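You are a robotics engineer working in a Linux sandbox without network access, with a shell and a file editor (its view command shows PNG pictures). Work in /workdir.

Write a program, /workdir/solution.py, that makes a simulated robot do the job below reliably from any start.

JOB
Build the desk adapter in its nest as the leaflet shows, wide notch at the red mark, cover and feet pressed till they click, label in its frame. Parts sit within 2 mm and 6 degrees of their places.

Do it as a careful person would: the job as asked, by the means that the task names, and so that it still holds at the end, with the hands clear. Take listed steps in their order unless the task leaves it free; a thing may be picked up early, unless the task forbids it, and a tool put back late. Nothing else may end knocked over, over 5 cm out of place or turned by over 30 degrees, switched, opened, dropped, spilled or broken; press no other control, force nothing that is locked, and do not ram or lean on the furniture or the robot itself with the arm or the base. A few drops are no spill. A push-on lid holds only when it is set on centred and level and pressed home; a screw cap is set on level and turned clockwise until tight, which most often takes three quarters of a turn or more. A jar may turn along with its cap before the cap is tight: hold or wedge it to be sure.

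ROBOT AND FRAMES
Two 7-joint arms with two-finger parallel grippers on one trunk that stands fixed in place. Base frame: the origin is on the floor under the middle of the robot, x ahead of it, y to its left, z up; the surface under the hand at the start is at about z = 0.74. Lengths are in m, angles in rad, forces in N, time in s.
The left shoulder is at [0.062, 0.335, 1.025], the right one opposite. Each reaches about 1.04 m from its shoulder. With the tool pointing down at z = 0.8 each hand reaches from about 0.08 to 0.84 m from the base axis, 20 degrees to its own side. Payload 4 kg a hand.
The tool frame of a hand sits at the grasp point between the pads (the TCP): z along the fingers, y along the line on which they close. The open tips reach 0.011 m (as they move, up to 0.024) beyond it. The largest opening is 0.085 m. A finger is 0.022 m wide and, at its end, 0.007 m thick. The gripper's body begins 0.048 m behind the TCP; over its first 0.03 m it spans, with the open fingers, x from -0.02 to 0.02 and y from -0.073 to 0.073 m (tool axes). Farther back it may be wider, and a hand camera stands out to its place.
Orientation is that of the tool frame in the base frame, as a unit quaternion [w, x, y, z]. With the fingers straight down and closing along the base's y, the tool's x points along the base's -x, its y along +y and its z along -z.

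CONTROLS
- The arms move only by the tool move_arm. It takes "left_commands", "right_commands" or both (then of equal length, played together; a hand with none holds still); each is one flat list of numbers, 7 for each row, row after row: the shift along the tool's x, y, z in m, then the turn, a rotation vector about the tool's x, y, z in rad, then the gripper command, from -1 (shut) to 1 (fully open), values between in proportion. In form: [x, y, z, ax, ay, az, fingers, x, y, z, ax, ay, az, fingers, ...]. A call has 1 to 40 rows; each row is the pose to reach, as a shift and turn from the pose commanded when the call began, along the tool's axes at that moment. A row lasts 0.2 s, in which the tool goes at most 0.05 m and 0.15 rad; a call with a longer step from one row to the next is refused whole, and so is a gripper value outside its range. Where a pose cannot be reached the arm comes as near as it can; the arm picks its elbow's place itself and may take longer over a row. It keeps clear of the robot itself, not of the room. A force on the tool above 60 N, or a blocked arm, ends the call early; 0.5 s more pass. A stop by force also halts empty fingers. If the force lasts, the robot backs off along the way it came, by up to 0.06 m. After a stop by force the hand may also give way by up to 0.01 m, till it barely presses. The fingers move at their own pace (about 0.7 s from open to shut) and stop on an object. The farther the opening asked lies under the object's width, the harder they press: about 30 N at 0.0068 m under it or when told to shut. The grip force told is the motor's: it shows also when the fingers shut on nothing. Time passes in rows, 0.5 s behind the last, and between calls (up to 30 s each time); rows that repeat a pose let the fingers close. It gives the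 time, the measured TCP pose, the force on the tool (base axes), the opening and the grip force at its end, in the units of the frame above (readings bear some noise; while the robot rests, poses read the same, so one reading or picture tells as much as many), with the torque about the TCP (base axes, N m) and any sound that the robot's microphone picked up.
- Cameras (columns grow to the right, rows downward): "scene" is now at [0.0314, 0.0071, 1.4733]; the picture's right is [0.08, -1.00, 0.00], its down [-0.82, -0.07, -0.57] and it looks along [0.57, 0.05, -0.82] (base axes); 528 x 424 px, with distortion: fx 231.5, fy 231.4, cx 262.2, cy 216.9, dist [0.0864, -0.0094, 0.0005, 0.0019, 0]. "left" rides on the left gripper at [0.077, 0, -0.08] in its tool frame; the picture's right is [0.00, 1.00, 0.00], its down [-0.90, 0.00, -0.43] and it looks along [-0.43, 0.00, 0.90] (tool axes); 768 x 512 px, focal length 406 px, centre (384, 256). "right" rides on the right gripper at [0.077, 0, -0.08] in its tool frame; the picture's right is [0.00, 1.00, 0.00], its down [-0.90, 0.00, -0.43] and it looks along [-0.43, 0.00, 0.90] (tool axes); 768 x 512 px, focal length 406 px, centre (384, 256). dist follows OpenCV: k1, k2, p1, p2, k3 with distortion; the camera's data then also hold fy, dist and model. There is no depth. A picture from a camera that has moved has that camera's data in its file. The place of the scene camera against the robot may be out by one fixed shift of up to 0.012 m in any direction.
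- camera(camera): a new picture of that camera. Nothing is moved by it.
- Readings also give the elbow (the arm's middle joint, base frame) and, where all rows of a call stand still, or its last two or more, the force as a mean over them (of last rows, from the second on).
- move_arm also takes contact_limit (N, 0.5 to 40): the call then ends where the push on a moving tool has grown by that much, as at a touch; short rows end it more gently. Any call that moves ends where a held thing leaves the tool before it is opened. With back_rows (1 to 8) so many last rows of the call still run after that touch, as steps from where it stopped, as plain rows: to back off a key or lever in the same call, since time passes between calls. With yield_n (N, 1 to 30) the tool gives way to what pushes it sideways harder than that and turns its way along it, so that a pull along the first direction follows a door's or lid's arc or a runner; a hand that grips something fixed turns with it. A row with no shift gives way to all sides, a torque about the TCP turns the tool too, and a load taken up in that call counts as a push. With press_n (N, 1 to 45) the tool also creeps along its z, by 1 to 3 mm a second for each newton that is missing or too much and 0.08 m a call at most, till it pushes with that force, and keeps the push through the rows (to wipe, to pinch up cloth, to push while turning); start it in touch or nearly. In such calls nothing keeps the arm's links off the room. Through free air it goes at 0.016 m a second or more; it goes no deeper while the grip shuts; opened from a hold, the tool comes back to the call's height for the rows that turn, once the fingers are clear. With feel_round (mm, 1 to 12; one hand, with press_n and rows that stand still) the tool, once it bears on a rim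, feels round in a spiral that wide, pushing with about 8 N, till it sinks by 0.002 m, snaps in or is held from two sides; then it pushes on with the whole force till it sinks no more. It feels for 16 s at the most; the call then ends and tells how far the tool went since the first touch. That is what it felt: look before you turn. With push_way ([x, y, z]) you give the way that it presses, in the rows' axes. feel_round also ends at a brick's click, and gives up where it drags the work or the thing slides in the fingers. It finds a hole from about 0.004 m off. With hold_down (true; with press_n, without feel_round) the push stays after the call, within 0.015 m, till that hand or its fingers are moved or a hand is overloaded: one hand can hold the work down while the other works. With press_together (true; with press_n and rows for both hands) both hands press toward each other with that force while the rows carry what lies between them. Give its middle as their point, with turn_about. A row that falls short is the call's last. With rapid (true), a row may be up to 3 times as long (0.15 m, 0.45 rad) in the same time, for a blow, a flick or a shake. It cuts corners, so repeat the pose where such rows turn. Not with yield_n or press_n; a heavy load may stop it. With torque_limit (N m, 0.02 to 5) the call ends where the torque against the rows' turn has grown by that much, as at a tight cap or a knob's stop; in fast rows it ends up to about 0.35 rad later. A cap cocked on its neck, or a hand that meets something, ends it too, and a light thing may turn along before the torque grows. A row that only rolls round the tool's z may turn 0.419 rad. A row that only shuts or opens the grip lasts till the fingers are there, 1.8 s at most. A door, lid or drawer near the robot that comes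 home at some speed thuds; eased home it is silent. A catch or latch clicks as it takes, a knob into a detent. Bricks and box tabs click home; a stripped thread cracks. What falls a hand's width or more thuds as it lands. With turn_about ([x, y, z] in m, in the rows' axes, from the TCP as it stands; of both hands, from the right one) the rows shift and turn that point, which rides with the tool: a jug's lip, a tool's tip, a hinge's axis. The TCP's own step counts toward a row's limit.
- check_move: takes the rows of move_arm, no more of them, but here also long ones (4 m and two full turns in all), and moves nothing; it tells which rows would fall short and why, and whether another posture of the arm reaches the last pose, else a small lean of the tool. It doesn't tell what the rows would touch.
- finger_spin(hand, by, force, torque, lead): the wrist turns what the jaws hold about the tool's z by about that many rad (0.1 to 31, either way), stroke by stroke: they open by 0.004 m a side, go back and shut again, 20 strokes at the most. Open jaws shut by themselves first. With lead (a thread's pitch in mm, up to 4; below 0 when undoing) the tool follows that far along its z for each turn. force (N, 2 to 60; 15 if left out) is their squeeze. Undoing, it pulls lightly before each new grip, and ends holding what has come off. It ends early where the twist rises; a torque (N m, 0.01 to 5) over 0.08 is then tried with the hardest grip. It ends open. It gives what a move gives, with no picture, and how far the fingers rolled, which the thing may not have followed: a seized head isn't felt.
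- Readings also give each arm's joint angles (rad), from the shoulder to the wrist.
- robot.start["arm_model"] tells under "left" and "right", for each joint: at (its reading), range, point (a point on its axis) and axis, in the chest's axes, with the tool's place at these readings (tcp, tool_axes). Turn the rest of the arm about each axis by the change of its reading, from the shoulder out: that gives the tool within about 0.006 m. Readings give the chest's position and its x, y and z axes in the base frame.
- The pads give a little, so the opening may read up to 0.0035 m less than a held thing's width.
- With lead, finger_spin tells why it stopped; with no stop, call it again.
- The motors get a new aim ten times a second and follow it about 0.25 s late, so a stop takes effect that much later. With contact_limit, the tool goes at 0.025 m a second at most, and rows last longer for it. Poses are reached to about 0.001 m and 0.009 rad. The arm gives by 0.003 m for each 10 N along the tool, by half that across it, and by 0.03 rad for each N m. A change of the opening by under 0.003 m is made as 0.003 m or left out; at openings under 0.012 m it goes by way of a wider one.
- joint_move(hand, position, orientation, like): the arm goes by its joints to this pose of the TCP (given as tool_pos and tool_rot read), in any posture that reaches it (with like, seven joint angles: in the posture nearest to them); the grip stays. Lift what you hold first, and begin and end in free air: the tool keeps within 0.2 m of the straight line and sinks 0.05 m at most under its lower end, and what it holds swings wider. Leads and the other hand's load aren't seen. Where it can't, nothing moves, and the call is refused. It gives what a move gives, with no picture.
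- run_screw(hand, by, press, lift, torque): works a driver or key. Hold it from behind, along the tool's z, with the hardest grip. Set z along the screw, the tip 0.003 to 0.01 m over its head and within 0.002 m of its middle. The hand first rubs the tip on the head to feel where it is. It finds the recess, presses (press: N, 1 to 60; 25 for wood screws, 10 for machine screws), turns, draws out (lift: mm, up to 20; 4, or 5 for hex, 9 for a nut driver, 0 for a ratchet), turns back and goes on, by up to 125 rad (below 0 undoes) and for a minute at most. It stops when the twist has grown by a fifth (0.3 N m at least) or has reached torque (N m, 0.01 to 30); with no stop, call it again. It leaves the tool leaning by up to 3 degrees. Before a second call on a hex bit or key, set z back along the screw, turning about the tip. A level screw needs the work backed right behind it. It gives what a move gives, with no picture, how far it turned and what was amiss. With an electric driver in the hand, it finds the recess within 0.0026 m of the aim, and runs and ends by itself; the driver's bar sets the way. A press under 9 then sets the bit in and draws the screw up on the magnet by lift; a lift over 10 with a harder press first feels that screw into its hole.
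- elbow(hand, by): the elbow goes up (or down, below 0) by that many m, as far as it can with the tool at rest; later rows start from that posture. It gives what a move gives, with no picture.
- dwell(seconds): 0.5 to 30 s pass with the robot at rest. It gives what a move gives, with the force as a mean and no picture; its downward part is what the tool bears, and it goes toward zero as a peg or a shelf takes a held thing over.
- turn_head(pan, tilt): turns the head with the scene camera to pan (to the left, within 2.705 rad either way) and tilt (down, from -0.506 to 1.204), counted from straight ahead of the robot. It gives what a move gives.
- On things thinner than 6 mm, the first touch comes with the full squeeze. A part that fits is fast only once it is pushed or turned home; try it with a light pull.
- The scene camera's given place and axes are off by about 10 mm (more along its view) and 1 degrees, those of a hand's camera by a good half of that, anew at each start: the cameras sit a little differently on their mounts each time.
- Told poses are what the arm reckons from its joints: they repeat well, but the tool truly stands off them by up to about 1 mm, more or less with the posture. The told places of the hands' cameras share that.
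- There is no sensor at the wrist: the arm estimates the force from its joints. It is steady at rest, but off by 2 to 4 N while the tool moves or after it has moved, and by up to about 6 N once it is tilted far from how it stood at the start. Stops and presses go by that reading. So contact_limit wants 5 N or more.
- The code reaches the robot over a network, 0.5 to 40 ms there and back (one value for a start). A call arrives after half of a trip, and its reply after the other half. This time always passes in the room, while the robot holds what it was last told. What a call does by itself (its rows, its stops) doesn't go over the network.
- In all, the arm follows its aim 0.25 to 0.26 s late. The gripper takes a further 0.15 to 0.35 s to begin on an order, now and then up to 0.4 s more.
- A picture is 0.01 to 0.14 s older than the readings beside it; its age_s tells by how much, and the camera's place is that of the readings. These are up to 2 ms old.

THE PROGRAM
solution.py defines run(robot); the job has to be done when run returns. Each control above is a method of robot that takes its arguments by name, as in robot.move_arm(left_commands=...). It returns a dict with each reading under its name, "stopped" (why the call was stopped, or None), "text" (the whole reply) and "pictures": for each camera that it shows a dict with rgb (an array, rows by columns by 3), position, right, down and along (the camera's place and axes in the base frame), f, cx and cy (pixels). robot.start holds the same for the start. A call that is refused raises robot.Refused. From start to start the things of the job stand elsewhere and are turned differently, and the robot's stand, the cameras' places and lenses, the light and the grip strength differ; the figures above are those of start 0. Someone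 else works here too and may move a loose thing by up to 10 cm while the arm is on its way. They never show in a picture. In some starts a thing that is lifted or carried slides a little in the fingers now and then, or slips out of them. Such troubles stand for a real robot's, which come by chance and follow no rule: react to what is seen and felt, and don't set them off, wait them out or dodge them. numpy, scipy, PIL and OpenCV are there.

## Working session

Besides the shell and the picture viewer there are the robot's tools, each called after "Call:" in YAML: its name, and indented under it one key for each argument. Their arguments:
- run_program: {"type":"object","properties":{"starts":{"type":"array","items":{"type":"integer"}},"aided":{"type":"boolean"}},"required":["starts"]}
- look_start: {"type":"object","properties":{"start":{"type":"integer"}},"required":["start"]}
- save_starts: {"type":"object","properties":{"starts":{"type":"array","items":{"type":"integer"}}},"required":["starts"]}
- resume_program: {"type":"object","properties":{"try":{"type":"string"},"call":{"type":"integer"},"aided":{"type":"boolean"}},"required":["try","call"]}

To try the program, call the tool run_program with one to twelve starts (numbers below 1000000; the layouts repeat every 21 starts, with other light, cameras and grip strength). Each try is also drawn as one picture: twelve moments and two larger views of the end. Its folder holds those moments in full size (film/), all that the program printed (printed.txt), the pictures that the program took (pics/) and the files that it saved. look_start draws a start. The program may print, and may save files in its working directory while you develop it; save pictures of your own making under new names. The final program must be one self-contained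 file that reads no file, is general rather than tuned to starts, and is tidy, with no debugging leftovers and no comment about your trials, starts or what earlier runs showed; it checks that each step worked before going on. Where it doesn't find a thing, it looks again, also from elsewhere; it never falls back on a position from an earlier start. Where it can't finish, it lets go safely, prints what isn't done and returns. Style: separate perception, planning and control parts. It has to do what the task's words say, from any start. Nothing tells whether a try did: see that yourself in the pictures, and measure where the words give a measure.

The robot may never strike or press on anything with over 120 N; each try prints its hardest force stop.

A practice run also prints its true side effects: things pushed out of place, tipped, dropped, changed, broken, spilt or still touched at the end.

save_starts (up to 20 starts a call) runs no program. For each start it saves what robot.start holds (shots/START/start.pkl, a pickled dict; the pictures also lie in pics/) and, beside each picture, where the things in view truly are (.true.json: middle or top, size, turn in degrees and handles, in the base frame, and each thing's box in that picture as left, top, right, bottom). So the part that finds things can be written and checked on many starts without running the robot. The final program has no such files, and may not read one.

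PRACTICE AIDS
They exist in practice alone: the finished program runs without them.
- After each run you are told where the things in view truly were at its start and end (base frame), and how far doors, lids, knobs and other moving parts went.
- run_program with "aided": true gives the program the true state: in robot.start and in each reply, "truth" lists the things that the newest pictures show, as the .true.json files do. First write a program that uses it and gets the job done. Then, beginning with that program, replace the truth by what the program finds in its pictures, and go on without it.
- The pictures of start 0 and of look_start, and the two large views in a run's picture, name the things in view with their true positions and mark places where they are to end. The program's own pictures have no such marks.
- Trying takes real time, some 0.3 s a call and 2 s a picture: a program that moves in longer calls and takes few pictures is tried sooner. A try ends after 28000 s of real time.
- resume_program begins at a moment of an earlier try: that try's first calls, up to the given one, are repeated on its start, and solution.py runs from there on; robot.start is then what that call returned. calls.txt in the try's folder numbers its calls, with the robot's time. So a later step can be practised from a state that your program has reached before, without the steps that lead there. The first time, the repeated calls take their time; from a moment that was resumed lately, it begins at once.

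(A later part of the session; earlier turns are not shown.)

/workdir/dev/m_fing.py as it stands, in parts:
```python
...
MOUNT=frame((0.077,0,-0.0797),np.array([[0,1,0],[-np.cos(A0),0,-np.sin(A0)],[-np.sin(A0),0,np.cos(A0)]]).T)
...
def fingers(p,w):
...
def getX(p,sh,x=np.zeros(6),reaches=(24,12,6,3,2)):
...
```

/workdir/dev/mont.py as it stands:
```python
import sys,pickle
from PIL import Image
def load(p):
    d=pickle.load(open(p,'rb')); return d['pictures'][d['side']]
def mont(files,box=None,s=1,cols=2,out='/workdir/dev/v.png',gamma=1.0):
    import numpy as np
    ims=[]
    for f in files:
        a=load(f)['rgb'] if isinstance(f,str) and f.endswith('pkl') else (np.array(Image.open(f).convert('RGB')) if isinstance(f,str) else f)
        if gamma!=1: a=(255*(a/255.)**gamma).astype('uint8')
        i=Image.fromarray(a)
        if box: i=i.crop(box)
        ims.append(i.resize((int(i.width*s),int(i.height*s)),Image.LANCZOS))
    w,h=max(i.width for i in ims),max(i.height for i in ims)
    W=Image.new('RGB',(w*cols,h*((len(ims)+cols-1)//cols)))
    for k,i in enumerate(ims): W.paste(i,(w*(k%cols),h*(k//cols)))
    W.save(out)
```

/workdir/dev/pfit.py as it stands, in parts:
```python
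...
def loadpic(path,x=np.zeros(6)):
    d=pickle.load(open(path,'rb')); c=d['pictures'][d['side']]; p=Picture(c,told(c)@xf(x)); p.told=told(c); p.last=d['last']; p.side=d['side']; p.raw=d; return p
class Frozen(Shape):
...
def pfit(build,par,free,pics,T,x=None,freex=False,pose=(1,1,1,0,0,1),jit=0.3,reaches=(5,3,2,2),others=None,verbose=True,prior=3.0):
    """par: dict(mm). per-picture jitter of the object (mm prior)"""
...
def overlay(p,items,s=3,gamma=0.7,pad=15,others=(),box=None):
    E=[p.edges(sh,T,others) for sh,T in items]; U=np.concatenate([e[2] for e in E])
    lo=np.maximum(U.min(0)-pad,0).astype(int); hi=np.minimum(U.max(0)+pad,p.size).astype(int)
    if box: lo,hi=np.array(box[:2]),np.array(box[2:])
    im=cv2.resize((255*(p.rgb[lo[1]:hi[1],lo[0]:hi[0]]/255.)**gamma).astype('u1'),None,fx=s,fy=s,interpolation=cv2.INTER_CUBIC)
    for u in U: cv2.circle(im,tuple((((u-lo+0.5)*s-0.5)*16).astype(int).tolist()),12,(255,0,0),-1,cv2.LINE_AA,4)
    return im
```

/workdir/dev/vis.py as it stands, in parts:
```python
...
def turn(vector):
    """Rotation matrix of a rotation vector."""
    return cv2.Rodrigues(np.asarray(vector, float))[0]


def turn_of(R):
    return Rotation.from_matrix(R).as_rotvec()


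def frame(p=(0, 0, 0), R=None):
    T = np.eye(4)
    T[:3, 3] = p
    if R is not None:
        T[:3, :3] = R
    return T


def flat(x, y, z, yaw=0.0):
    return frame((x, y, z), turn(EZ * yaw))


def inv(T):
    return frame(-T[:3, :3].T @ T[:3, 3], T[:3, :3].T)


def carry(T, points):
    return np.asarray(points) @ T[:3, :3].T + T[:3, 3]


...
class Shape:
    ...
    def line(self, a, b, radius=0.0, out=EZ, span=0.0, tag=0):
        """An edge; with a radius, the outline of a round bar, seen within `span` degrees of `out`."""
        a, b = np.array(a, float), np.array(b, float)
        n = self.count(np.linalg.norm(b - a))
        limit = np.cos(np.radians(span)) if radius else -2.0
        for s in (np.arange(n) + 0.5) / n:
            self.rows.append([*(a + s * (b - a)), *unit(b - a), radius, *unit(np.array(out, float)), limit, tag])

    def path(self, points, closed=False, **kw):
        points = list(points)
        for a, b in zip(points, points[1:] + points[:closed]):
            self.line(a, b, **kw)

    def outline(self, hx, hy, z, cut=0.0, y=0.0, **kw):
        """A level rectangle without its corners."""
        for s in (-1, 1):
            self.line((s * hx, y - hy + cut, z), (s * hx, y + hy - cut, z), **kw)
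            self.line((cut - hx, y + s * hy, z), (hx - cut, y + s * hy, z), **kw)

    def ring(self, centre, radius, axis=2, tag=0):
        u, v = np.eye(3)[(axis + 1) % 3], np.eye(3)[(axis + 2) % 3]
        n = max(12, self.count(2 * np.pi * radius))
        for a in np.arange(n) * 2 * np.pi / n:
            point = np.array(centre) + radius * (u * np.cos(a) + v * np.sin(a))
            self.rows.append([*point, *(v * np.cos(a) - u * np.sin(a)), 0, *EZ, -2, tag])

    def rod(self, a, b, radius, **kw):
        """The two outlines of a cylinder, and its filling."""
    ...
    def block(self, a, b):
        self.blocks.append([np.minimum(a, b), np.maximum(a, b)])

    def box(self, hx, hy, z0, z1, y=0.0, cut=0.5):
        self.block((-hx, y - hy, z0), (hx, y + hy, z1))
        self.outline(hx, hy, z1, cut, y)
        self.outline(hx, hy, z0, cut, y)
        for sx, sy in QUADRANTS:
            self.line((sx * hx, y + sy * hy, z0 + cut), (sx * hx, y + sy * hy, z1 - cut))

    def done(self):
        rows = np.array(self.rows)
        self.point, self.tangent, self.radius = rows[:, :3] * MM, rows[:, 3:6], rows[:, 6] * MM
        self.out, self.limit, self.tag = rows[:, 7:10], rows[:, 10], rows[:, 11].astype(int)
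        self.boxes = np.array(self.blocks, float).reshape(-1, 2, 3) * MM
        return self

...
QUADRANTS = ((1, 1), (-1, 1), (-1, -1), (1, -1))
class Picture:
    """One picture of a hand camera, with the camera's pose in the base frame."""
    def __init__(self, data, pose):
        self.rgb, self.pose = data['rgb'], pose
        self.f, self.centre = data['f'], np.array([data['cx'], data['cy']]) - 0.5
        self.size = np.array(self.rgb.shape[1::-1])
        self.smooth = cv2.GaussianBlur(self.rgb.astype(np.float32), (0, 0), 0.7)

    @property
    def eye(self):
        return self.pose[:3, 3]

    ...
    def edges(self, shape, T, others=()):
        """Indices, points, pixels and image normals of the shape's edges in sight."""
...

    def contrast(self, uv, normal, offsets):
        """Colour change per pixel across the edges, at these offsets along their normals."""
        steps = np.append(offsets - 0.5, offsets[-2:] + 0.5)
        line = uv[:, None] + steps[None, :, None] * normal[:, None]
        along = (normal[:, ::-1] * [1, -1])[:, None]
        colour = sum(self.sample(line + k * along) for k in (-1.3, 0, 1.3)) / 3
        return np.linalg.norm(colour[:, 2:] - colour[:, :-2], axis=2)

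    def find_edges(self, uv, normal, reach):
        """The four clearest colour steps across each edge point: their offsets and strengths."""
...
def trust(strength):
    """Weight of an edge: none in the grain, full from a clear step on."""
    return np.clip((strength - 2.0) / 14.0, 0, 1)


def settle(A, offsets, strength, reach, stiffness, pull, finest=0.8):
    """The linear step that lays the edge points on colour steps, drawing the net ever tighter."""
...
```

```bash
cd /workdir
cd dev; cat > m_parts.py <<'E'
from pfit import *
from m_fing import fingers,getX,MOUNT
FP={'dz': 0.0, 'L': 37.51, 'd0': 0.12, 't': 6.64, 's': 1.54, 'hx': 10.93, 'rc': 5.12, 'tl': 0}
FSH=fingers(FP,85.1)
def calib(paths):
    xs=[]
    for f in paths:
        p=loadpic(f); x,sg,w,e=getX(p,FSH); xs.append(np.r_[x,w,e])
    xs=np.array(xs); good=xs[xs[:,6]>xs[:,6].max()-0.1]; return np.median(good,0)[:6],xs
def rounded(s,hx,hy,r,z,tag=0):
    for a,b in QUADRANTS:
        s.path([(a*(hx-r+r*np.cos(t)),b*(hy-r+r*np.sin(t)),z) for t in np.radians([0,45,90])],tag=tag)
def shell(p):
    g=type('o',(),p); s=Frozen(1.5)
    s.block((-g.hx+1,-g.hy+1,0),(g.hx-1,g.hy-1,g.fl))
    s.outline(g.hx,g.hy,0.2,g.r)
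    for k,n,a in((1,g.n1,g.a1),(-1,g.n2,g.a2)):
        s.block((k*g.ix,g.r-g.hy,0),(k*g.hx,g.hy-g.r,g.h))
        s.line((k*g.hx,g.r-g.hy,g.h),(k*g.hx,g.hy-g.r,g.h)); s.line((k*g.ix,-g.iy,g.h),(k*g.ix,g.iy,g.h))
        s.line((k*g.ix,-g.ly,g.fl),(k*g.ix,g.ly,g.fl))
        s.block((-n,k*g.iy,0),(n,k*g.hy,g.nz))
        s.path([(-n,k*g.iy,g.nz),(n,k*g.iy,g.nz),(n,k*g.hy,g.nz),(-n,k*g.hy,g.nz)],True)
        s.block((-g.ix,k*g.c0,0),(g.ix,k*g.c1,g.cz)); s.block((-g.ix,k*g.ly,0),(g.ix,k*g.c0,g.lz))
        for y,z in((g.c0,g.cz),(g.c1,g.cz),(g.ly,g.lz),(g.ly,g.fl),(g.c0,g.lz)): s.line((-g.ix,k*y,z),(g.ix,k*y,z))
        for j in(1,-1):
            m=np.array([j,k,1]); s.block(m*(n,g.iy,0),m*(g.hx-1.2,g.hy,g.h))
            s.path(m*np.array([(g.ix,g.iy,g.h),(n,g.iy,g.h),(n,g.hy,g.h),(g.hx-g.r,g.hy,g.h)]))
            for y in(g.iy,g.hy): s.line(m*(n,y,g.nz),m*(n,y,g.h))
            s.block(m*(a,g.c1,0),m*(a+g.at,g.iy,g.az))
            for x in(a,a+g.at): s.line(m*(x,g.c1,g.az),m*(x,g.iy,g.az))
            s.line(m*(g.hx-g.r,g.hy-g.r,1),m*(g.hx-g.r,g.hy-g.r,g.h-1),radius=g.r,out=(j,k,0),span=45)
    rounded(s,g.hx,g.hy,g.r,g.h)
    return s.done()
SHELL=dict(hx=29,hy=62,h=18,r=4,ix=26,iy=59,fl=2,n1=10.5,n2=6.5,nz=10,c0=42.5,c1=44.5,cz=12,ly=38,lz=5,a1=12.5,a2=8.5,at=2,az=12)
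def cover(p):
    g=type('o',(),p); s=Frozen(1.5)
    s.block((g.f-g.hx,g.f-g.hy,g.nz),(g.hx-g.f,g.hy-g.f,g.h)); s.block((-g.hx,g.r-g.hy,0),(g.hx,g.hy-g.r,g.h-g.f)); s.block((g.r-g.hx,-g.hy,g.nz),(g.hx-g.r,g.hy,g.h-g.f))
    for k,n in((1,g.n1),(-1,g.n2)):
        s.line((k*(g.hx-g.f),g.r-g.hy,g.h-g.f),(k*(g.hx-g.f),g.hy-g.r,g.h-g.f),radius=g.f,out=(k,0,1),span=45)
        s.line((g.r-g.hx,k*(g.hy-g.f),g.h-g.f),(g.hx-g.r,k*(g.hy-g.f),g.h-g.f),radius=g.f,out=(0,k,1),span=45)
        s.line((k*g.hx,g.r-g.hy,0.1),(k*g.hx,g.hy-g.r,0.1))
        s.line((-n,k*g.hy,g.nz),(n,k*g.hy,g.nz))
        for j in(1,-1):
            m=np.array([j,k,1]); s.block(m*(n,g.hy-3,0),m*(g.hx-1.2,g.hy,g.nz+1))
            s.path(m*np.array([(n,g.hy,g.nz),(n,g.hy,0.1),(g.hx-g.r,g.hy,0.1)]))
            s.line(m*(g.hx-g.r,g.hy-g.r,1),m*(g.hx-g.r,g.hy-g.r,g.h-2),radius=g.r,out=(j,k,0),span=45)
            s.ring(m*(g.sx,g.sy,g.h+g.dz),g.r1); s.ring(m*(g.sx,g.sy,g.h+g.dz),g.r2)
    s.outline(g.lx,g.ly,g.h+g.dz,0.5); s.outline(g.lx+g.lt,g.ly+g.lt,g.h+g.dz,0.5)
    return s.done()
COVER=dict(hx=29,hy=62,h=20,r=4,f=2,n1=10.5,n2=6.5,nz=5,sx=19.5,sy=50,dz=0,r1=6,r2=2.6,lx=18.5,ly=29.5,lt=1)
def channel(p):
    g=type('o',(),p); s=Frozen(1.5)
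    s.block((-g.hx,-g.hy,0),(g.hx,g.hy,g.t))
    for k in(1,-1):
        s.block((k*(g.hx-g.t),-g.hy,0),(k*g.hx,g.hy,g.h))
        for x,z in((g.hx,g.h),(g.hx-g.t,g.h),(g.hx,0)): s.line((k*x,-g.hy,z),(k*x,g.hy,z))
        s.line((-g.hx,k*g.hy,g.t),(g.hx,k*g.hy,g.t))
        for j in(1,-1): s.line((j*g.hx,k*g.hy,1),(j*g.hx,k*g.hy,g.h)); s.line((j*(g.hx-g.t),k*g.hy,1),(j*(g.hx-g.t),k*g.hy,g.h))
    return s.done()
CHAN=dict(hx=25.5,hy=38,h=24,t=1)
def can(p):
    g=type('o',(),p); s=Frozen(1.2); s.box(g.hx,g.hy,0,g.h); return s.done()
CAN=dict(hx=19.5,hy=17.5,h=24)
def board(p):
    g=type('o',(),p); s=Frozen(1.2)
    s.block((-g.hx,-g.hy,0),(g.hx,g.hy,g.t)); s.outline(g.hx,g.hy,g.t,0.5)
    s.block((-g.tx+.5,g.ty-g.tl-g.fl,g.t),(g.tx-.5,g.ty+g.tl+g.fl,g.h-.5))
    for k in(1,-1):
        s.line((k*(g.tx-g.r),g.ty-g.tl+1,g.h-g.r),(k*(g.tx-g.r),g.ty+g.tl-1,g.h-g.r),radius=g.r,out=(k,0,1),span=45)
        s.line((1-g.tx,g.ty+k*g.tl,g.h),(g.tx-1,g.ty+k*g.tl,g.h))
        s.line((2-g.tx,g.ty+k*(g.tl+g.fl),g.fz),(g.tx-2,g.ty+k*(g.tl+g.fl),g.fz))
        s.line((-g.wx,g.ty+k*g.wy,g.wz),(g.wx,g.ty+k*g.wy,g.wz))
        for j in(1,-1): s.line((j*g.tx,g.ty+k*g.tl,g.t+2),(j*g.tx,g.ty+k*g.tl,g.h-2))
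    s.block((-g.wx,g.ty-g.wy,g.t+3),(g.wx,g.ty+g.wy,g.wz))
    s.rod((g.c0,g.cy,g.cz),(g.c1,g.cy,g.cz),g.cr); s.ring((g.c0,g.cy,g.cz),g.cr,0); s.ring((g.c1,g.cy,g.cz),g.cr,0)
    for k in(-1,0,1):
        s.rod((g.ex+k*g.ed,g.ey,g.t),(g.ex+k*g.ed,g.ey,g.ez),g.er); s.ring((g.ex+k*g.ed,g.ey,g.ez),g.e2)
    return s.done()
BOARD=dict(hx=23.5,hy=42,t=1.6,tx=17.5,ty=0,tl=9.5,fl=1.5,fz=20.3,h=20.6,r=1,wx=9,wy=15.5,wz=15,c0=-17,c1=17,cy=34,cz=7.5,cr=5.7,ex=-2,ed=11,ey=-35,ez=13.5,er=4,e2=3.2)
def plug(p):
    g=type('o',(),p); s=Frozen(0.8)
    s.box(g.hx,g.hy,0,g.h,0,1.0)
    s.block((-g.nx,0,g.z0),(g.nx,g.sg*g.ny,g.z1))
    s.path([(-g.nx,g.sg*g.ny,g.z0),(-g.nx,g.sg*g.ny,g.z1),(g.nx,g.sg*g.ny,g.z1),(g.nx,g.sg*g.ny,g.z0)],True)
    s.line((-g.nx,g.sg*g.hy,g.z1),(g.nx,g.sg*g.hy,g.z1))
    for k in(1,-1): s.line((k*g.nx,g.sg*g.hy,g.z1),(k*g.nx,g.sg*g.ny,g.z1)); s.line((k*g.nx,g.sg*g.hy,g.z0),(k*g.nx,g.sg*g.hy,g.z1))
    return s.done()
BLOCK=dict(hx=8,hy=6.8,h=24,nx=6,ny=10,z0=9,z1=21,sg=-1)
INLET=dict(hx=12,hy=6.8,h=24,nx=10,ny=10,z0=9,z1=21,sg=1)
r='/workdir/runs/006_start0/'
if __name__=='__main__':
    xl,a=calib([r+f'{n}.pkl' for n in 'nest1 nest2 nest3 cover1 cover0 board0 board1 board2 foot0'.split()]); print(a)
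    xr,a=calib([r+f'{n}.pkl' for n in 'shell0 shell1 can0 can1 chan0 chan1 block0'.split()]); print(a)
    pickle.dump((xl,xr),open('x0.pk','wb'))
E
python3 m_parts.py; cat > m_fit.py <<'E'
from m_parts import *
xl,xr=pickle.load(open('x0.pk','rb')); ims=[]
def go(name,build,P,fixed,files,x,pose,show):
    print('==',name); pics=[loadpic(r+f+'.pkl',x) for f in files]; T=flat(pose[0],pose[1],0.74,np.radians(pose[2]))
    _,T,_=pfit(build,P,[],pics,T,x,reaches=(8,4),verbose=False,jit=0.6)
    P,T,_=pfit(build,P,[k for k in P if k not in fixed],pics,T,x,reaches=(6,4,3,2,2),jit=0.6)
    for k in show: ims.append(overlay(pics[k],[(build(P),T)],s=2 if name in('shell','cover') else 3,gamma=0.6,pad=8))
go('shell',shell,SHELL,['h'],[f'shell{k}' for k in range(5)],xr,(.424,-.122,119),(1,2))
go('cover',cover,COVER,['h'],[f'cover{k}' for k in range(4)],xl,(.416,.137,26),(2,3))
go('board',board,BOARD,['t'],[f'board{k}' for k in range(5)],xl,(.403,-.001,62),(1,2))
mont([ims[k] for k in(0,2,4)],cols=3); mont([ims[k] for k in(1,3,5)],cols=3,out='v2.png')
go('chan',channel,CHAN,['h'],[f'chan{k}' for k in range(3)],xr,(.697,-.167,-123),())
go('can',can,CAN,['h'],[f'can{k}' for k in range(2)],xr,(.538,-.197,22),())
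E
python3 m_fit.py
```

```text
[[ -1.887   0.362  -4.332  11.825  -4.168   3.519   0.359   0.286]
 [ -1.992  -0.348  -2.535  13.789  -2.623   3.604   0.392   0.289]
 [ -4.099   4.508 -14.49    4.501  25.872  18.372   0.161   0.473]
 [ -1.909  -1.145  -0.928  13.164  -4.784   1.915   0.437   0.284]
 [ -1.917  -1.603   0.351  15.787  -3.958   2.832   0.47    0.286]
 [ -2.195  -3.272   3.479  13.017  -2.811   0.609   0.509   0.293]
 [ -1.534   1.177  -5.756  14.214  -7.068   4.67    0.306   0.306]
 [ -2.114  -1.231  -0.065  18.264  -2.342   1.777   0.467   0.277]
 [ -1.908  -2.508   2.405  16.95   -3.488   3.656   0.525   0.283]]
[[ -0.207  -1.609   4.669  -0.765   5.59  -10.218   0.909   0.187]
 [ -0.114  -1.557   4.676  -0.183   4.825  -9.892   0.858   0.185]
 [ -0.054  -1.649   4.694  -1.379   4.72   -9.08    0.908   0.213]
 [ -0.171  -1.584   4.65   -0.561   5.243  -9.846   0.908   0.161]
 [ -0.135  -1.528   4.65    0.189   4.975  -9.969   0.929   0.162]
 [  0.018  -1.53    4.6     0.227   3.542  -9.564   0.947   0.162]
 [ -0.024  -1.599   4.648  -0.671   4.109  -9.513   0.92    0.176]]
== shell
{'hx': '29.90±0.09', 'hy': '63.93±0.19', 'r': '4.59±0.10', 'ix': '26.70±0.08', 'iy': '60.72±0.18', 'fl': '3.14±0.07', 'n1': '11.09±0.04', 'n2': '6.85±0.03', 'nz': '9.31±0.06', 'c0': '43.95±0.13', 'c1': '46.17±0.13', 'cz': '12.16±0.06', 'ly': '39.82±0.12', 'lz': '6.76±0.07', 'a1': '12.93±0.05', 'a2': '8.80±0.04', 'at': '2.42±0.03', 'az': '13.92±0.05'}
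pose [ 423.843 -122.583  736.324] 118.88 0.0 x [-0.114 -1.584  4.65  -0.561  4.825 -9.846] 
[(1079, 861, 0.27), (1048, 680, 0.37), (1038, 827, 0.31), (1046, 752, 0.32), (1079, 835, 0.27)]
jit [[-0.54, -0.32, 0.32], [-1.49, 2.51, -0.16], [1.87, 1.17, -0.36], [0.64, -2.79, -0.47], [-0.47, -0.57, 0.67]]
== cover
{'hx': '29.81±0.12', 'hy': '63.86±0.22', 'r': '4.00±3.00', 'f': '0.88±0.63', 'n1': '10.90±0.21', 'n2': '7.04±0.55', 'nz': '5.00±3.00', 'sx': '19.61±0.06', 'sy': '50.57±0.16', 'dz': '1.50±0.23', 'r1': '6.02±0.02', 'r2': '2.42±0.03', 'lx': '18.33±0.06', 'ly': '31.22±0.10', 'lt': '0.00±0.02'}
pose [416.06  137.31  745.019] 26.63 0.0 x [-1.917 -1.603  0.351 15.787 -3.488  1.915] 
[(592, 371, 0.28), (634, 194, 0.46), (487, 442, 0.2), (588, 553, 0.26)]
jit [[0.15, 0.09, -0.48], [0.07, -0.07, 1.26], [-0.17, 0.66, -0.52], [-0.05, -0.69, -0.26]]
== board
{'hx': '24.67±0.09', 'hy': '43.19±0.16', 'tx': '17.60±0.08', 'ty': '0.32±0.03', 'tl': '9.75±0.04', 'fl': '1.59±0.02', 'fz': '23.31±0.12', 'h': '23.54±0.11', 'r': '-1.37±0.45', 'wx': '9.00±3.00', 'wy': '15.80±0.06', 'wz': '19.62±0.12', 'c0': '-17.02±0.08', 'c1': '16.99±0.09', 'cy': '35.13±0.13', 'cz': '8.68±0.08', 'cr': '6.15±0.03', 'ex': '-3.09±0.03', 'ed': '11.40±0.05', 'ey': '-35.86±0.14', 'ez': '14.55±0.08', 'er': '4.44±0.03', 'e2': '3.30±0.02'}
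pose [403.234  -0.528 744.595] 62.29 0.0 x [-1.917 -1.603  0.351 15.787 -3.488  1.915] 
[(593, 257, 0.44), (537, 378, 0.36), (598, 449, 0.35), (549, 376, 0.37), (599, 286, 0.36)]
jit [[-0.41, -0.29, 0.78], [-0.66, 0.03, -1.05], [0.19, 0.16, 0.69], [1.04, -0.21, -0.17], [-0.17, 0.3, -0.25]]
== chan
{'hx': '24.95±0.10', 'hy': '38.22±0.14', 't': '0.00±0.02'}
pose [ 697.172 -167.185  739.946] -123.09 0.0 x [-0.114 -1.584  4.65  -0.561  4.825 -9.846] 
[(292, 280, 0.2), (376, 325, 0.24), (330, 310, 0.21)]
jit [[0.14, -0.07, 1.48], [-0.43, -0.16, -1.14], [0.29, 0.22, -0.34]]
== can
{'hx': '19.21±0.09', 'hy': '17.28±0.08'}
pose [ 538.289 -197.8    741.167] 21.72 0.0 x [-0.114 -1.584  4.65  -0.561  4.825 -9.846] 
[(187, 160, 0.18), (119, 115, 0.17)]
jit [[-0.35, 0.22, 0.03], [0.35, -0.22, -0.03]]
```

View /workdir/dev/v.png

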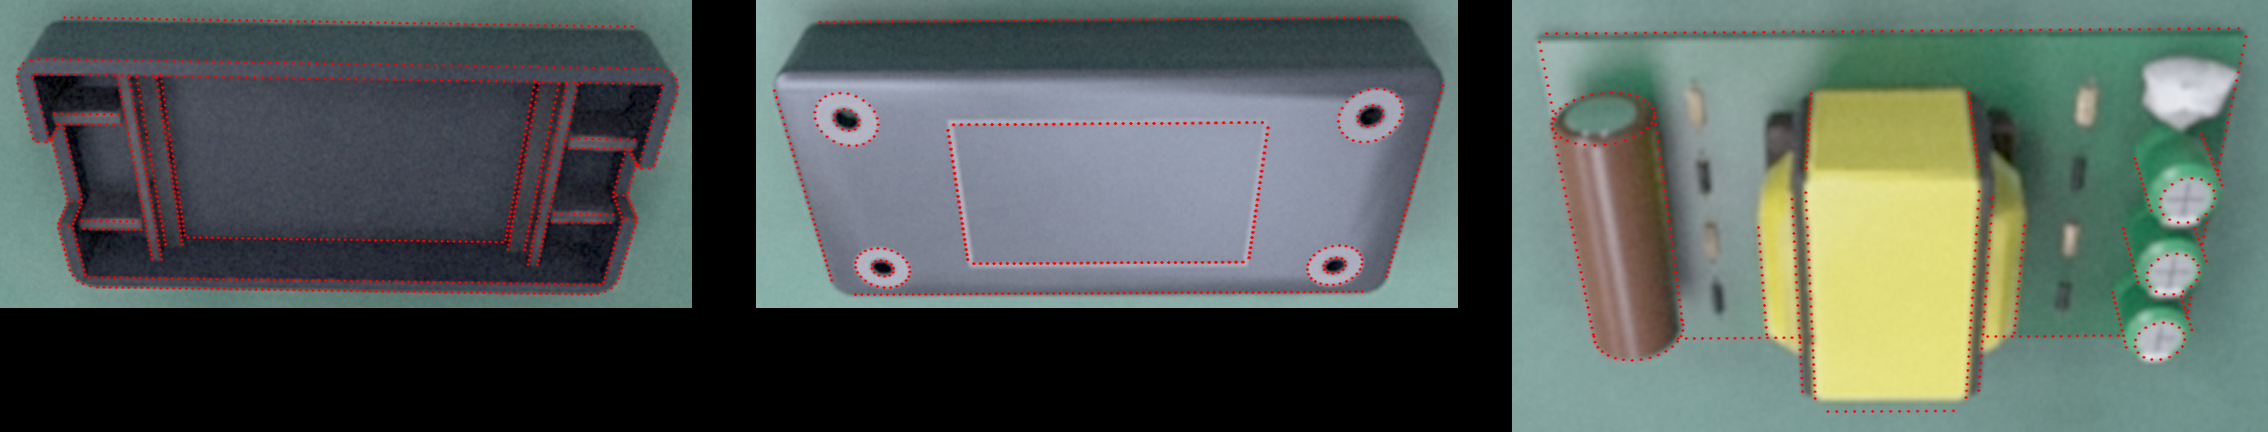

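View /workdir/dev/v2.png

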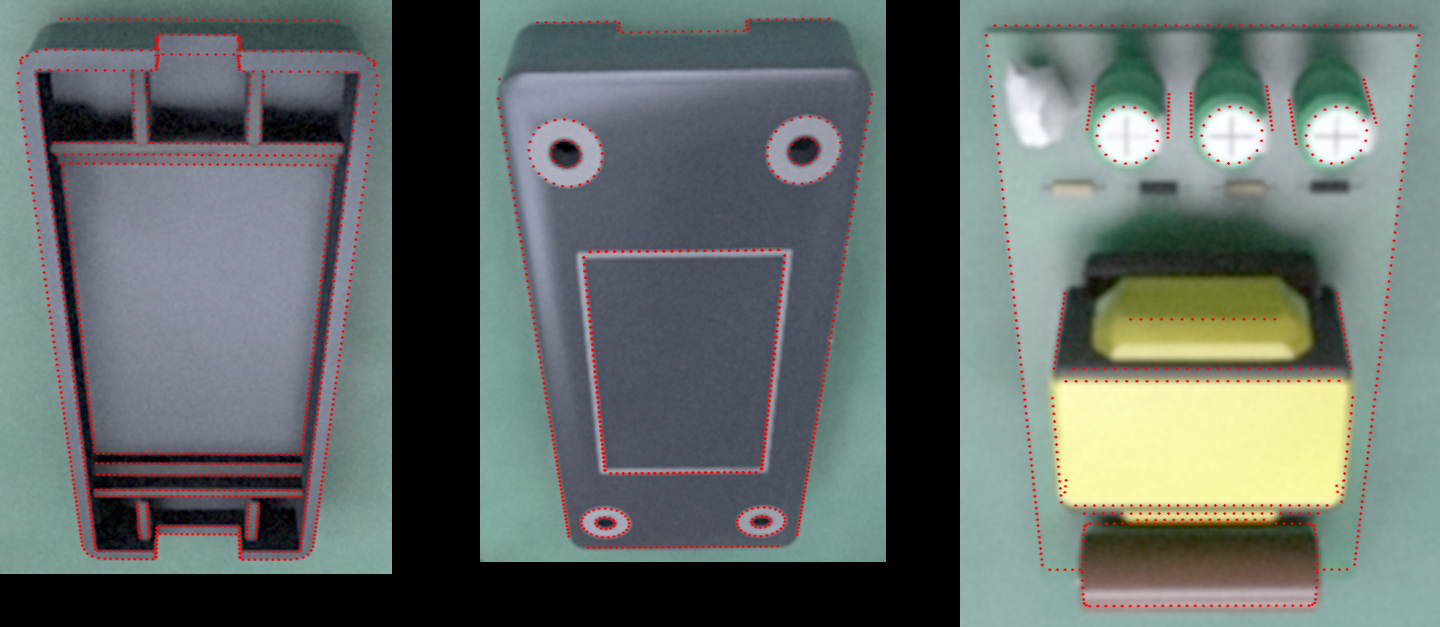

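```bash
cd /workdir/dev; python3 - <<'E'
s=open('vis.py').read()
s=s.replace('''    def contrast(self''','''    def grain(self, blur):
        """Edge directions as doubled angles, weighted by trust and spread by `blur` pixels."""
        if blur not in self.grains:
            gx, gy = (cv2.Sobel(self.smooth, cv2.CV_32F, a, 1 - a) / 8 for a in (1, 0))
            xx, yy, xy = (gx * gx).sum(2), (gy * gy).sum(2), (gx * gy).sum(2)
            strength = np.sqrt(xx + yy)
            ridge = np.clip(strength / (cv2.dilate(strength, np.ones((3, 3), np.uint8)) + 1e-6) * 3 - 2, 0, 1)
            field = np.dstack([xx - yy, 2 * xy]) * (trust(strength) * ridge / (xx + yy + 1e-6))[..., None]
            self.grains[blur] = cv2.GaussianBlur(field.astype(np.float32), (0, 0), blur) * (1.5 * blur)
        return self.grains[blur]

    def agreement(self, shape, T, shifts, blur, others=(), most=160):
        """How well the shape's edges meet the picture's, for each of these shifts from T."""
        _, points, _, normal = self.edges(shape, T, others)
        if len(points) < 8:
            return np.zeros(len(shifts))
        pick = np.linspace(0, len(points) - 1, min(most, len(points))).astype(int)
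        nx, ny = normal[pick].T.astype(np.float32)
        R = self.pose[:3, :3]
        q = ((points[pick] - self.eye) @ R).astype(np.float32) + (shifts @ R).astype(np.float32)[:, None]
        u, v = (q[..., k] / q[..., 2] * np.float32(self.f) + np.float32(self.centre[k]) for k in (0, 1))
        field = cv2.remap(self.grain(blur), u, v, cv2.INTER_LINEAR)
        return np.minimum(field[..., 0] * (nx * nx - ny * ny) + field[..., 1] * (2 * nx * ny), 0.8).mean(1)

    def contrast(self''')
s=s.replace("(0, 0), 0.7)\n","(0, 0), 0.7)\n        self.grains = {}\n")
s+='''

def grid(*axes):
    """All combinations of values from -half to half, for each (half, step)."""
    ranges = [np.arange(-round(half / step), round(half / step) + 1) * step for half, step in axes]
    return np.stack(np.meshgrid(*ranges, indexing='ij'), -1).reshape(-1, len(axes))


class Fit:
    """A shape's pose as the pictures show it: `match` is the share of its edges that were found."""

    def __init__(self, shape, T, pictures, slack, reaches=(5, 2), others=()):
        stiffness = np.diag(1.0 / np.asarray(slack, float) ** 2)
        self.T, self.match, self.count = T, 0.0, 0
        for reach in reaches:
            rows = [self.measure(shape, picture, reach, others) for picture in pictures]
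            A, offsets, strength, self.index = (np.concatenate(part) for part in zip(*rows))
            self.count = len(A)
            if self.count < 8:
                self.match = 0.0
                return
            gone = inv(T) @ self.T
            pull = -stiffness @ np.r_[gone[:3, 3], turn_of(gone[:3, :3])]
            step, H, self.shares, self.misses = settle(A, offsets, strength, reach, stiffness, pull)
            self.T = self.T @ frame(step[:3], turn(step[3:]))
            self.match, self.spread = self.shares.mean(), np.sqrt(np.diag(np.linalg.inv(H)))

    def measure(self, shape, picture, reach, others):
        index, points, uv, normal = picture.edges(shape, self.T, others)
        q = (points - picture.eye) @ picture.pose[:3, :3]
        push = np.c_[normal, -(normal * q[:, :2]).sum(1) / q[:, 2]] * (picture.f / q[:, 2:])
        push = push @ picture.pose[:3, :3].T @ self.T[:3, :3]
        return np.c_[push, np.cross(carry(inv(self.T), points), push)], *picture.find_edges(uv, normal, reach), index
'''
open('vis.py','w').write(s)
s=open('m_parts.py').read()
a=s.index("def calib"); b=s.index("def rounded")
s=s[:a]+'''def calib(paths,verbose=False):
    pics=[loadpic(f) if isinstance(f,str) else f for f in paths]
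    for p in pics: p.pose=MOUNT
    G=grid(*[(0.021,0.0015)]*3); sc=sum(p.agreement(FSH,np.eye(4),G,3.0,most=100) for p in pics[:3]); T=frame(G[sc.argmax()])
    f=Fit(FSH,T,pics,[.008]*3+[.012]*3,(10,5,3,2)); X=inv(MOUNT)@inv(f.T)@MOUNT
    return np.r_[X[:3,3],turn_of(X[:3,:3])]*1e3,f.match
'''+s[b:]
s=s.replace("print(a)","print(a)").replace("    pickle.dump","    print(xl,xr); pickle.dump")
open('m_parts.py','w').write(s)
s=open('m_fit.py').read()
s=s.replace("SHELL,['h']","SHELL,['hx','hy']").replace("COVER,['h']","COVER,['hx','hy','lt','f','r','dz']").replace("BOARD,['t']","BOARD,['t','hx','hy','r','wx']").replace("CHAN,['h']","CHAN,['t','hy']").replace("CAN,['h']","CAN,['hx']").replace("reaches=(6,4,3,2,2)","reaches=(3,3,2,2)")
s=s.replace("mont([ims[k] for k in(0,2,4)],cols=3); mont([ims[k] for k in(1,3,5)],cols=3,out='v2.png')","")
s+='''go('block',plug,BLOCK,['sg','hx'],[f'block{k}' for k in range(3)],xr,(.737-.0007,-.069-.0014,153),(0,1))
r=r; go('inlet',plug,INLET,['sg','hx'],['nest1','nest5','nest2','nest0'],xl,(.737,.0286,7),(0,1))
mont([ims[k] for k in(4,5)],cols=2); mont([cv2.resize(i,None,fx=1.6,fy=1.6) for i in ims[6:]],cols=4,out='v2.png')
'''
open('m_fit.py','w').write(s)
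E
python3 m_parts.py; python3 m_fit.py; python3 - <<'E'
from m_parts import *
import time,os
for s in sorted(os.listdir('../shots'),key=int)[:23]:
    d=pickle.load(open(f'../shots/{s}/start.pkl','rb')); o=[]
    for side in('left','right'):
        t=time.time(); x,m=calib([Picture(d['pictures'][side],MOUNT)]); o.append(f'{x.round(1)} {m:.2f}')
    print(s,*o,round(time.time()-t,2))
E
```

```text
0.9115374671363043
0.9094964016568251
[-1.854 -6.386 10.06  13.351 -3.815  3.995] [-0.117 -1.578  4.654 -0.425  4.838 -9.843]
== shell
{'h': '15.98±0.06', 'r': '4.54±0.10', 'ix': '25.88±0.01', 'iy': '58.86±0.02', 'fl': '1.58±0.08', 'n1': '10.76±0.03', 'n2': '6.65±0.03', 'nz': '7.54±0.08', 'c0': '42.61±0.02', 'c1': '44.76±0.02', 'cz': '10.31±0.08', 'ly': '38.60±0.02', 'lz': '5.08±0.08', 'a1': '12.52±0.03', 'a2': '8.52±0.03', 'at': '2.35±0.03', 'az': '12.09±0.07'}
pose [ 424.403 -122.267  742.841] 118.88 0.0 x [-0.117 -1.578  4.654 -0.425  4.838 -9.843] 
[(1044, 834, 0.27), (1014, 717, 0.26), (1005, 814, 0.29), (1014, 779, 0.26), (1044, 807, 0.27)]
jit [[-0.15, 0.29, -0.09], [0.7, -0.1, 0.05], [-0.39, -0.03, -0.05], [-0.39, 0.4, -0.18], [0.23, -0.54, 0.27]]
== cover
{'h': '21.28±0.07', 'n1': '10.76±0.11', 'n2': '6.93±0.23', 'nz': '5.99±0.20', 'sx': '19.14±0.02', 'sy': '49.33±0.02', 'r1': '5.88±0.01', 'r2': '2.38±0.02', 'lx': '18.03±0.01', 'ly': '29.31±0.02'}
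pose [416.039 137.299 738.645] 26.47 0.0 x [-1.854 -6.386 10.06  13.351 -3.815  3.995] 
[(650, 405, 0.3), (620, 549, 0.3), (636, 556, 0.31), (650, 559, 0.37)]
jit [[0.47, -0.77, -0.05], [-0.11, -0.21, 0.26], [0.08, 0.78, -0.37], [-0.44, 0.2, 0.16]]
== board
{'tx': '17.23±0.03', 'ty': '0.22±0.02', 'tl': '9.50±0.01', 'fl': '1.55±0.02', 'fz': '21.58±0.08', 'h': '21.62±0.06', 'wy': '15.37±0.02', 'wz': '17.89±0.09', 'c0': '-16.69±0.04', 'c1': '16.55±0.04', 'cy': '33.97±0.04', 'cz': '8.02±0.07', 'cr': '5.88±0.02', 'ex': '-3.09±0.02', 'ed': '10.93±0.02', 'ey': '-34.78±0.03', 'ez': '13.40±0.06', 'er': '4.27±0.02', 'e2': '3.04±0.02'}
pose [403.259  -0.466 739.961] 62.24 0.0 x [-1.854 -6.386 10.06  13.351 -3.815  3.995] 
[(573, 403, 0.42), (546, 360, 0.36), (571, 392, 0.39), (527, 360, 0.4), (572, 415, 0.41)]
jit [[0.26, 0.73, -0.17], [-0.57, -0.09, -0.19], [-0.19, 0.39, 0.06], [1.0, -0.47, 0.73], [-0.49, -0.56, -0.43]]
== chan
{'hx': '25.53±0.02', 'h': '24.07±0.10'}
pose [ 697.059 -167.429  740.327] -123.06 0.0 x [-0.117 -1.578  4.654 -0.425  4.838 -9.843] 
[(318, 301, 0.19), (367, 278, 0.32), (360, 301, 0.28)]
jit [[-0.09, -0.22, -0.46], [-0.46, -0.19, -0.11], [0.54, 0.41, 0.57]]
== can
{'hy': '17.54±0.03', 'h': '24.44±0.13'}
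pose [ 538.076 -197.049  738.865] 21.71 0.0 x [-0.117 -1.578  4.654 -0.425  4.838 -9.843] 
[(192, 164, 0.18), (122, 118, 0.17)]
jit [[0.02, -0.47, -0.22], [-0.02, 0.47, 0.22]]
== block
{'hy': '6.67±0.03', 'h': '22.02±0.18', 'nx': '5.61±0.03', 'ny': '9.61±0.06', 'z0': '5.23±0.31', 'z1': '19.10±0.20'}
pose [736.672 -70.239 743.004] 152.58 0.0 x [-0.117 -1.578  4.654 -0.425  4.838 -9.843] 
[(174, 153, 0.27), (243, 176, 0.39), (229, 185, 0.26)]
jit [[0.38, 0.14, -0.19], [-0.15, 0.09, 0.67], [-0.23, -0.22, -0.47]]
== inlet
{'hy': '6.73±0.02', 'h': '22.53±0.09', 'nx': '9.32±0.04', 'ny': '9.64±0.04', 'z0': '6.75±0.12', 'z1': '19.70±0.10'}
pose [737.294  28.05  740.576] 6.99 0.0 x [-1.854 -6.386 10.06  13.351 -3.815  3.995] 
[(329, 218, 0.35), (232, 183, 0.28), (330, 229, 0.38), (284, 162, 0.47)]
jit [[-0.53, 0.33, 0.15], [0.5, -0.79, -0.79], [0.18, 0.33, 0.13], [-0.15, 0.13, 0.52]]
0 [-1.9 -6.4 10.1 12.9 -3.8  3.5] 0.94 [ 0.1 -1.6  4.6 -0.4  3.1 -9.2] 0.90 0.11
1 [-2.6  1.3  5.1  6.2 12.5  9.6] 0.96 [ 0.9  6.5 -0.6  7.6  5.3  1.1] 0.93 0.12
2 [ 2.   0.2  0.1  0.7 -4.5 -1.6] 0.96 [ -3.3  -4.4  -0.1 -10.4   8.5   4.2] 0.91 0.12
3 [-5.8 -0.4 10.7  5.   6.4 15.8] 0.96 [ 1.6  2.9  9.   2.7 10.7  2.2] 0.96 0.11
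4 [ 0.8 -0.5 -7.1  3.1 -3.9  1.7] 0.92 [ 5.8 -3.9  3.5  0.5 -3.1  5. ] 0.94 0.11
5 [-5.7 -0.7 -3.  11.1  4.8 -2.6] 0.97 [-6.   0.  -9.4 -4.2 -1.2 -0.9] 0.95 0.11
6 [ 5.4  4.3 13.6  1.9  0.3  4.3] 0.96 [-0.5 -2.3  0.2  6.3  6.1  5.6] 0.97 0.11
7 [-0.6  4.3  5.7 -8.1 11.4 -1.6] 0.95 [-0.1  2.2 -3.3 -4.1 -3.1 -7.9] 0.92 0.12
8 [ 3.5 -6.3 -3.8  4.1 -2.2 -5.3] 0.97 [  5.5  -0.4  -5.1   4.3 -15.3  -3. ] 0.88 0.12
9 [ 4.7 -4.7  5.4  6.8 -3.9  4.1] 0.91 [ 1.9  0.8 -0.3  6.   8.8 -7.6] 0.88 0.13
10 [-1.4  5.3 -0.7 -7.2  2.3 -4.5] 0.97 [-8.5  3.1  2.  14.2  5.7 -4.1] 0.94 0.12
11 [ 3.7  1.4  5.6  0.7 -2.2 -1.8] 0.90 [-2.1  1.  -7.7 -2.7 -8.5 -1.7] 0.89 0.12
12 [ 7.4  1.4  1.7 11.4 14.6 -5.7] 0.93 [ 5.2  1.6 -1.9  5.4  1.1 -2.8] 0.96 0.12
13 [-6.3  1.4  5.7  2.1 -0.5  7.3] 0.92 [-1.9  2.3 -2.2 -3.8  9.3  5.3] 0.95 0.12
14 [-4.5  4.9  2.2  1.2  4.1  0.1] 0.95 [-3.4  4.9 -3.8 -6.4 -4.5 10.9] 0.85 0.12
15 [ 4.8 -1.4  2.5 -6.4 -8.7 -0.9] 0.96 [ 4.5  4.   8.8 -3.1  1.4  7.8] 0.95 0.12
16 [  0.3  -1.  -11.   -2.9  -5.1   7.4] 0.97 [ 1.1  1.1 -2.6  3.1 -2.4 -6.7] 0.94 0.12
17 [-1.2 -1.3  4.9  0.7 -2.9  4.5] 0.87 [ -0.5  -2.2 -11.8  -1.2  -7.4  -3.3] 0.96 0.12
18 [ -5.    6.2  -4.3  -1.9   7.2 -11.2] 0.93 [-2.5  7.3  8.8 -0.6  7.9  8.5] 0.95 0.12
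19 [ 2.5  1.1 -8.7 -8.6 -7.2  1.5] 0.97 [  4.7  -2.1 -10.4   8.8   2.1   9.1] 0.88 0.12
20 [  0.7   2.8  -1.3 -17.5   5.   -1.3] 0.96 [-5.  -4.2  3.7  6.5 -4.4  8.5] 0.96 0.11
21 [ -0.2   1.3 -14.7   0.1  -8.7   7.7] 0.93 [ 5.1  6.5 -7.3 -4.6 12.1 -4.4] 0.95 0.11
22 [ -2.    1.7 -10.7   1.   -8.3   2.8] 0.98 [ 9.  -1.1  4.6  6.8  2.4  5.3] 0.95 0.1
```

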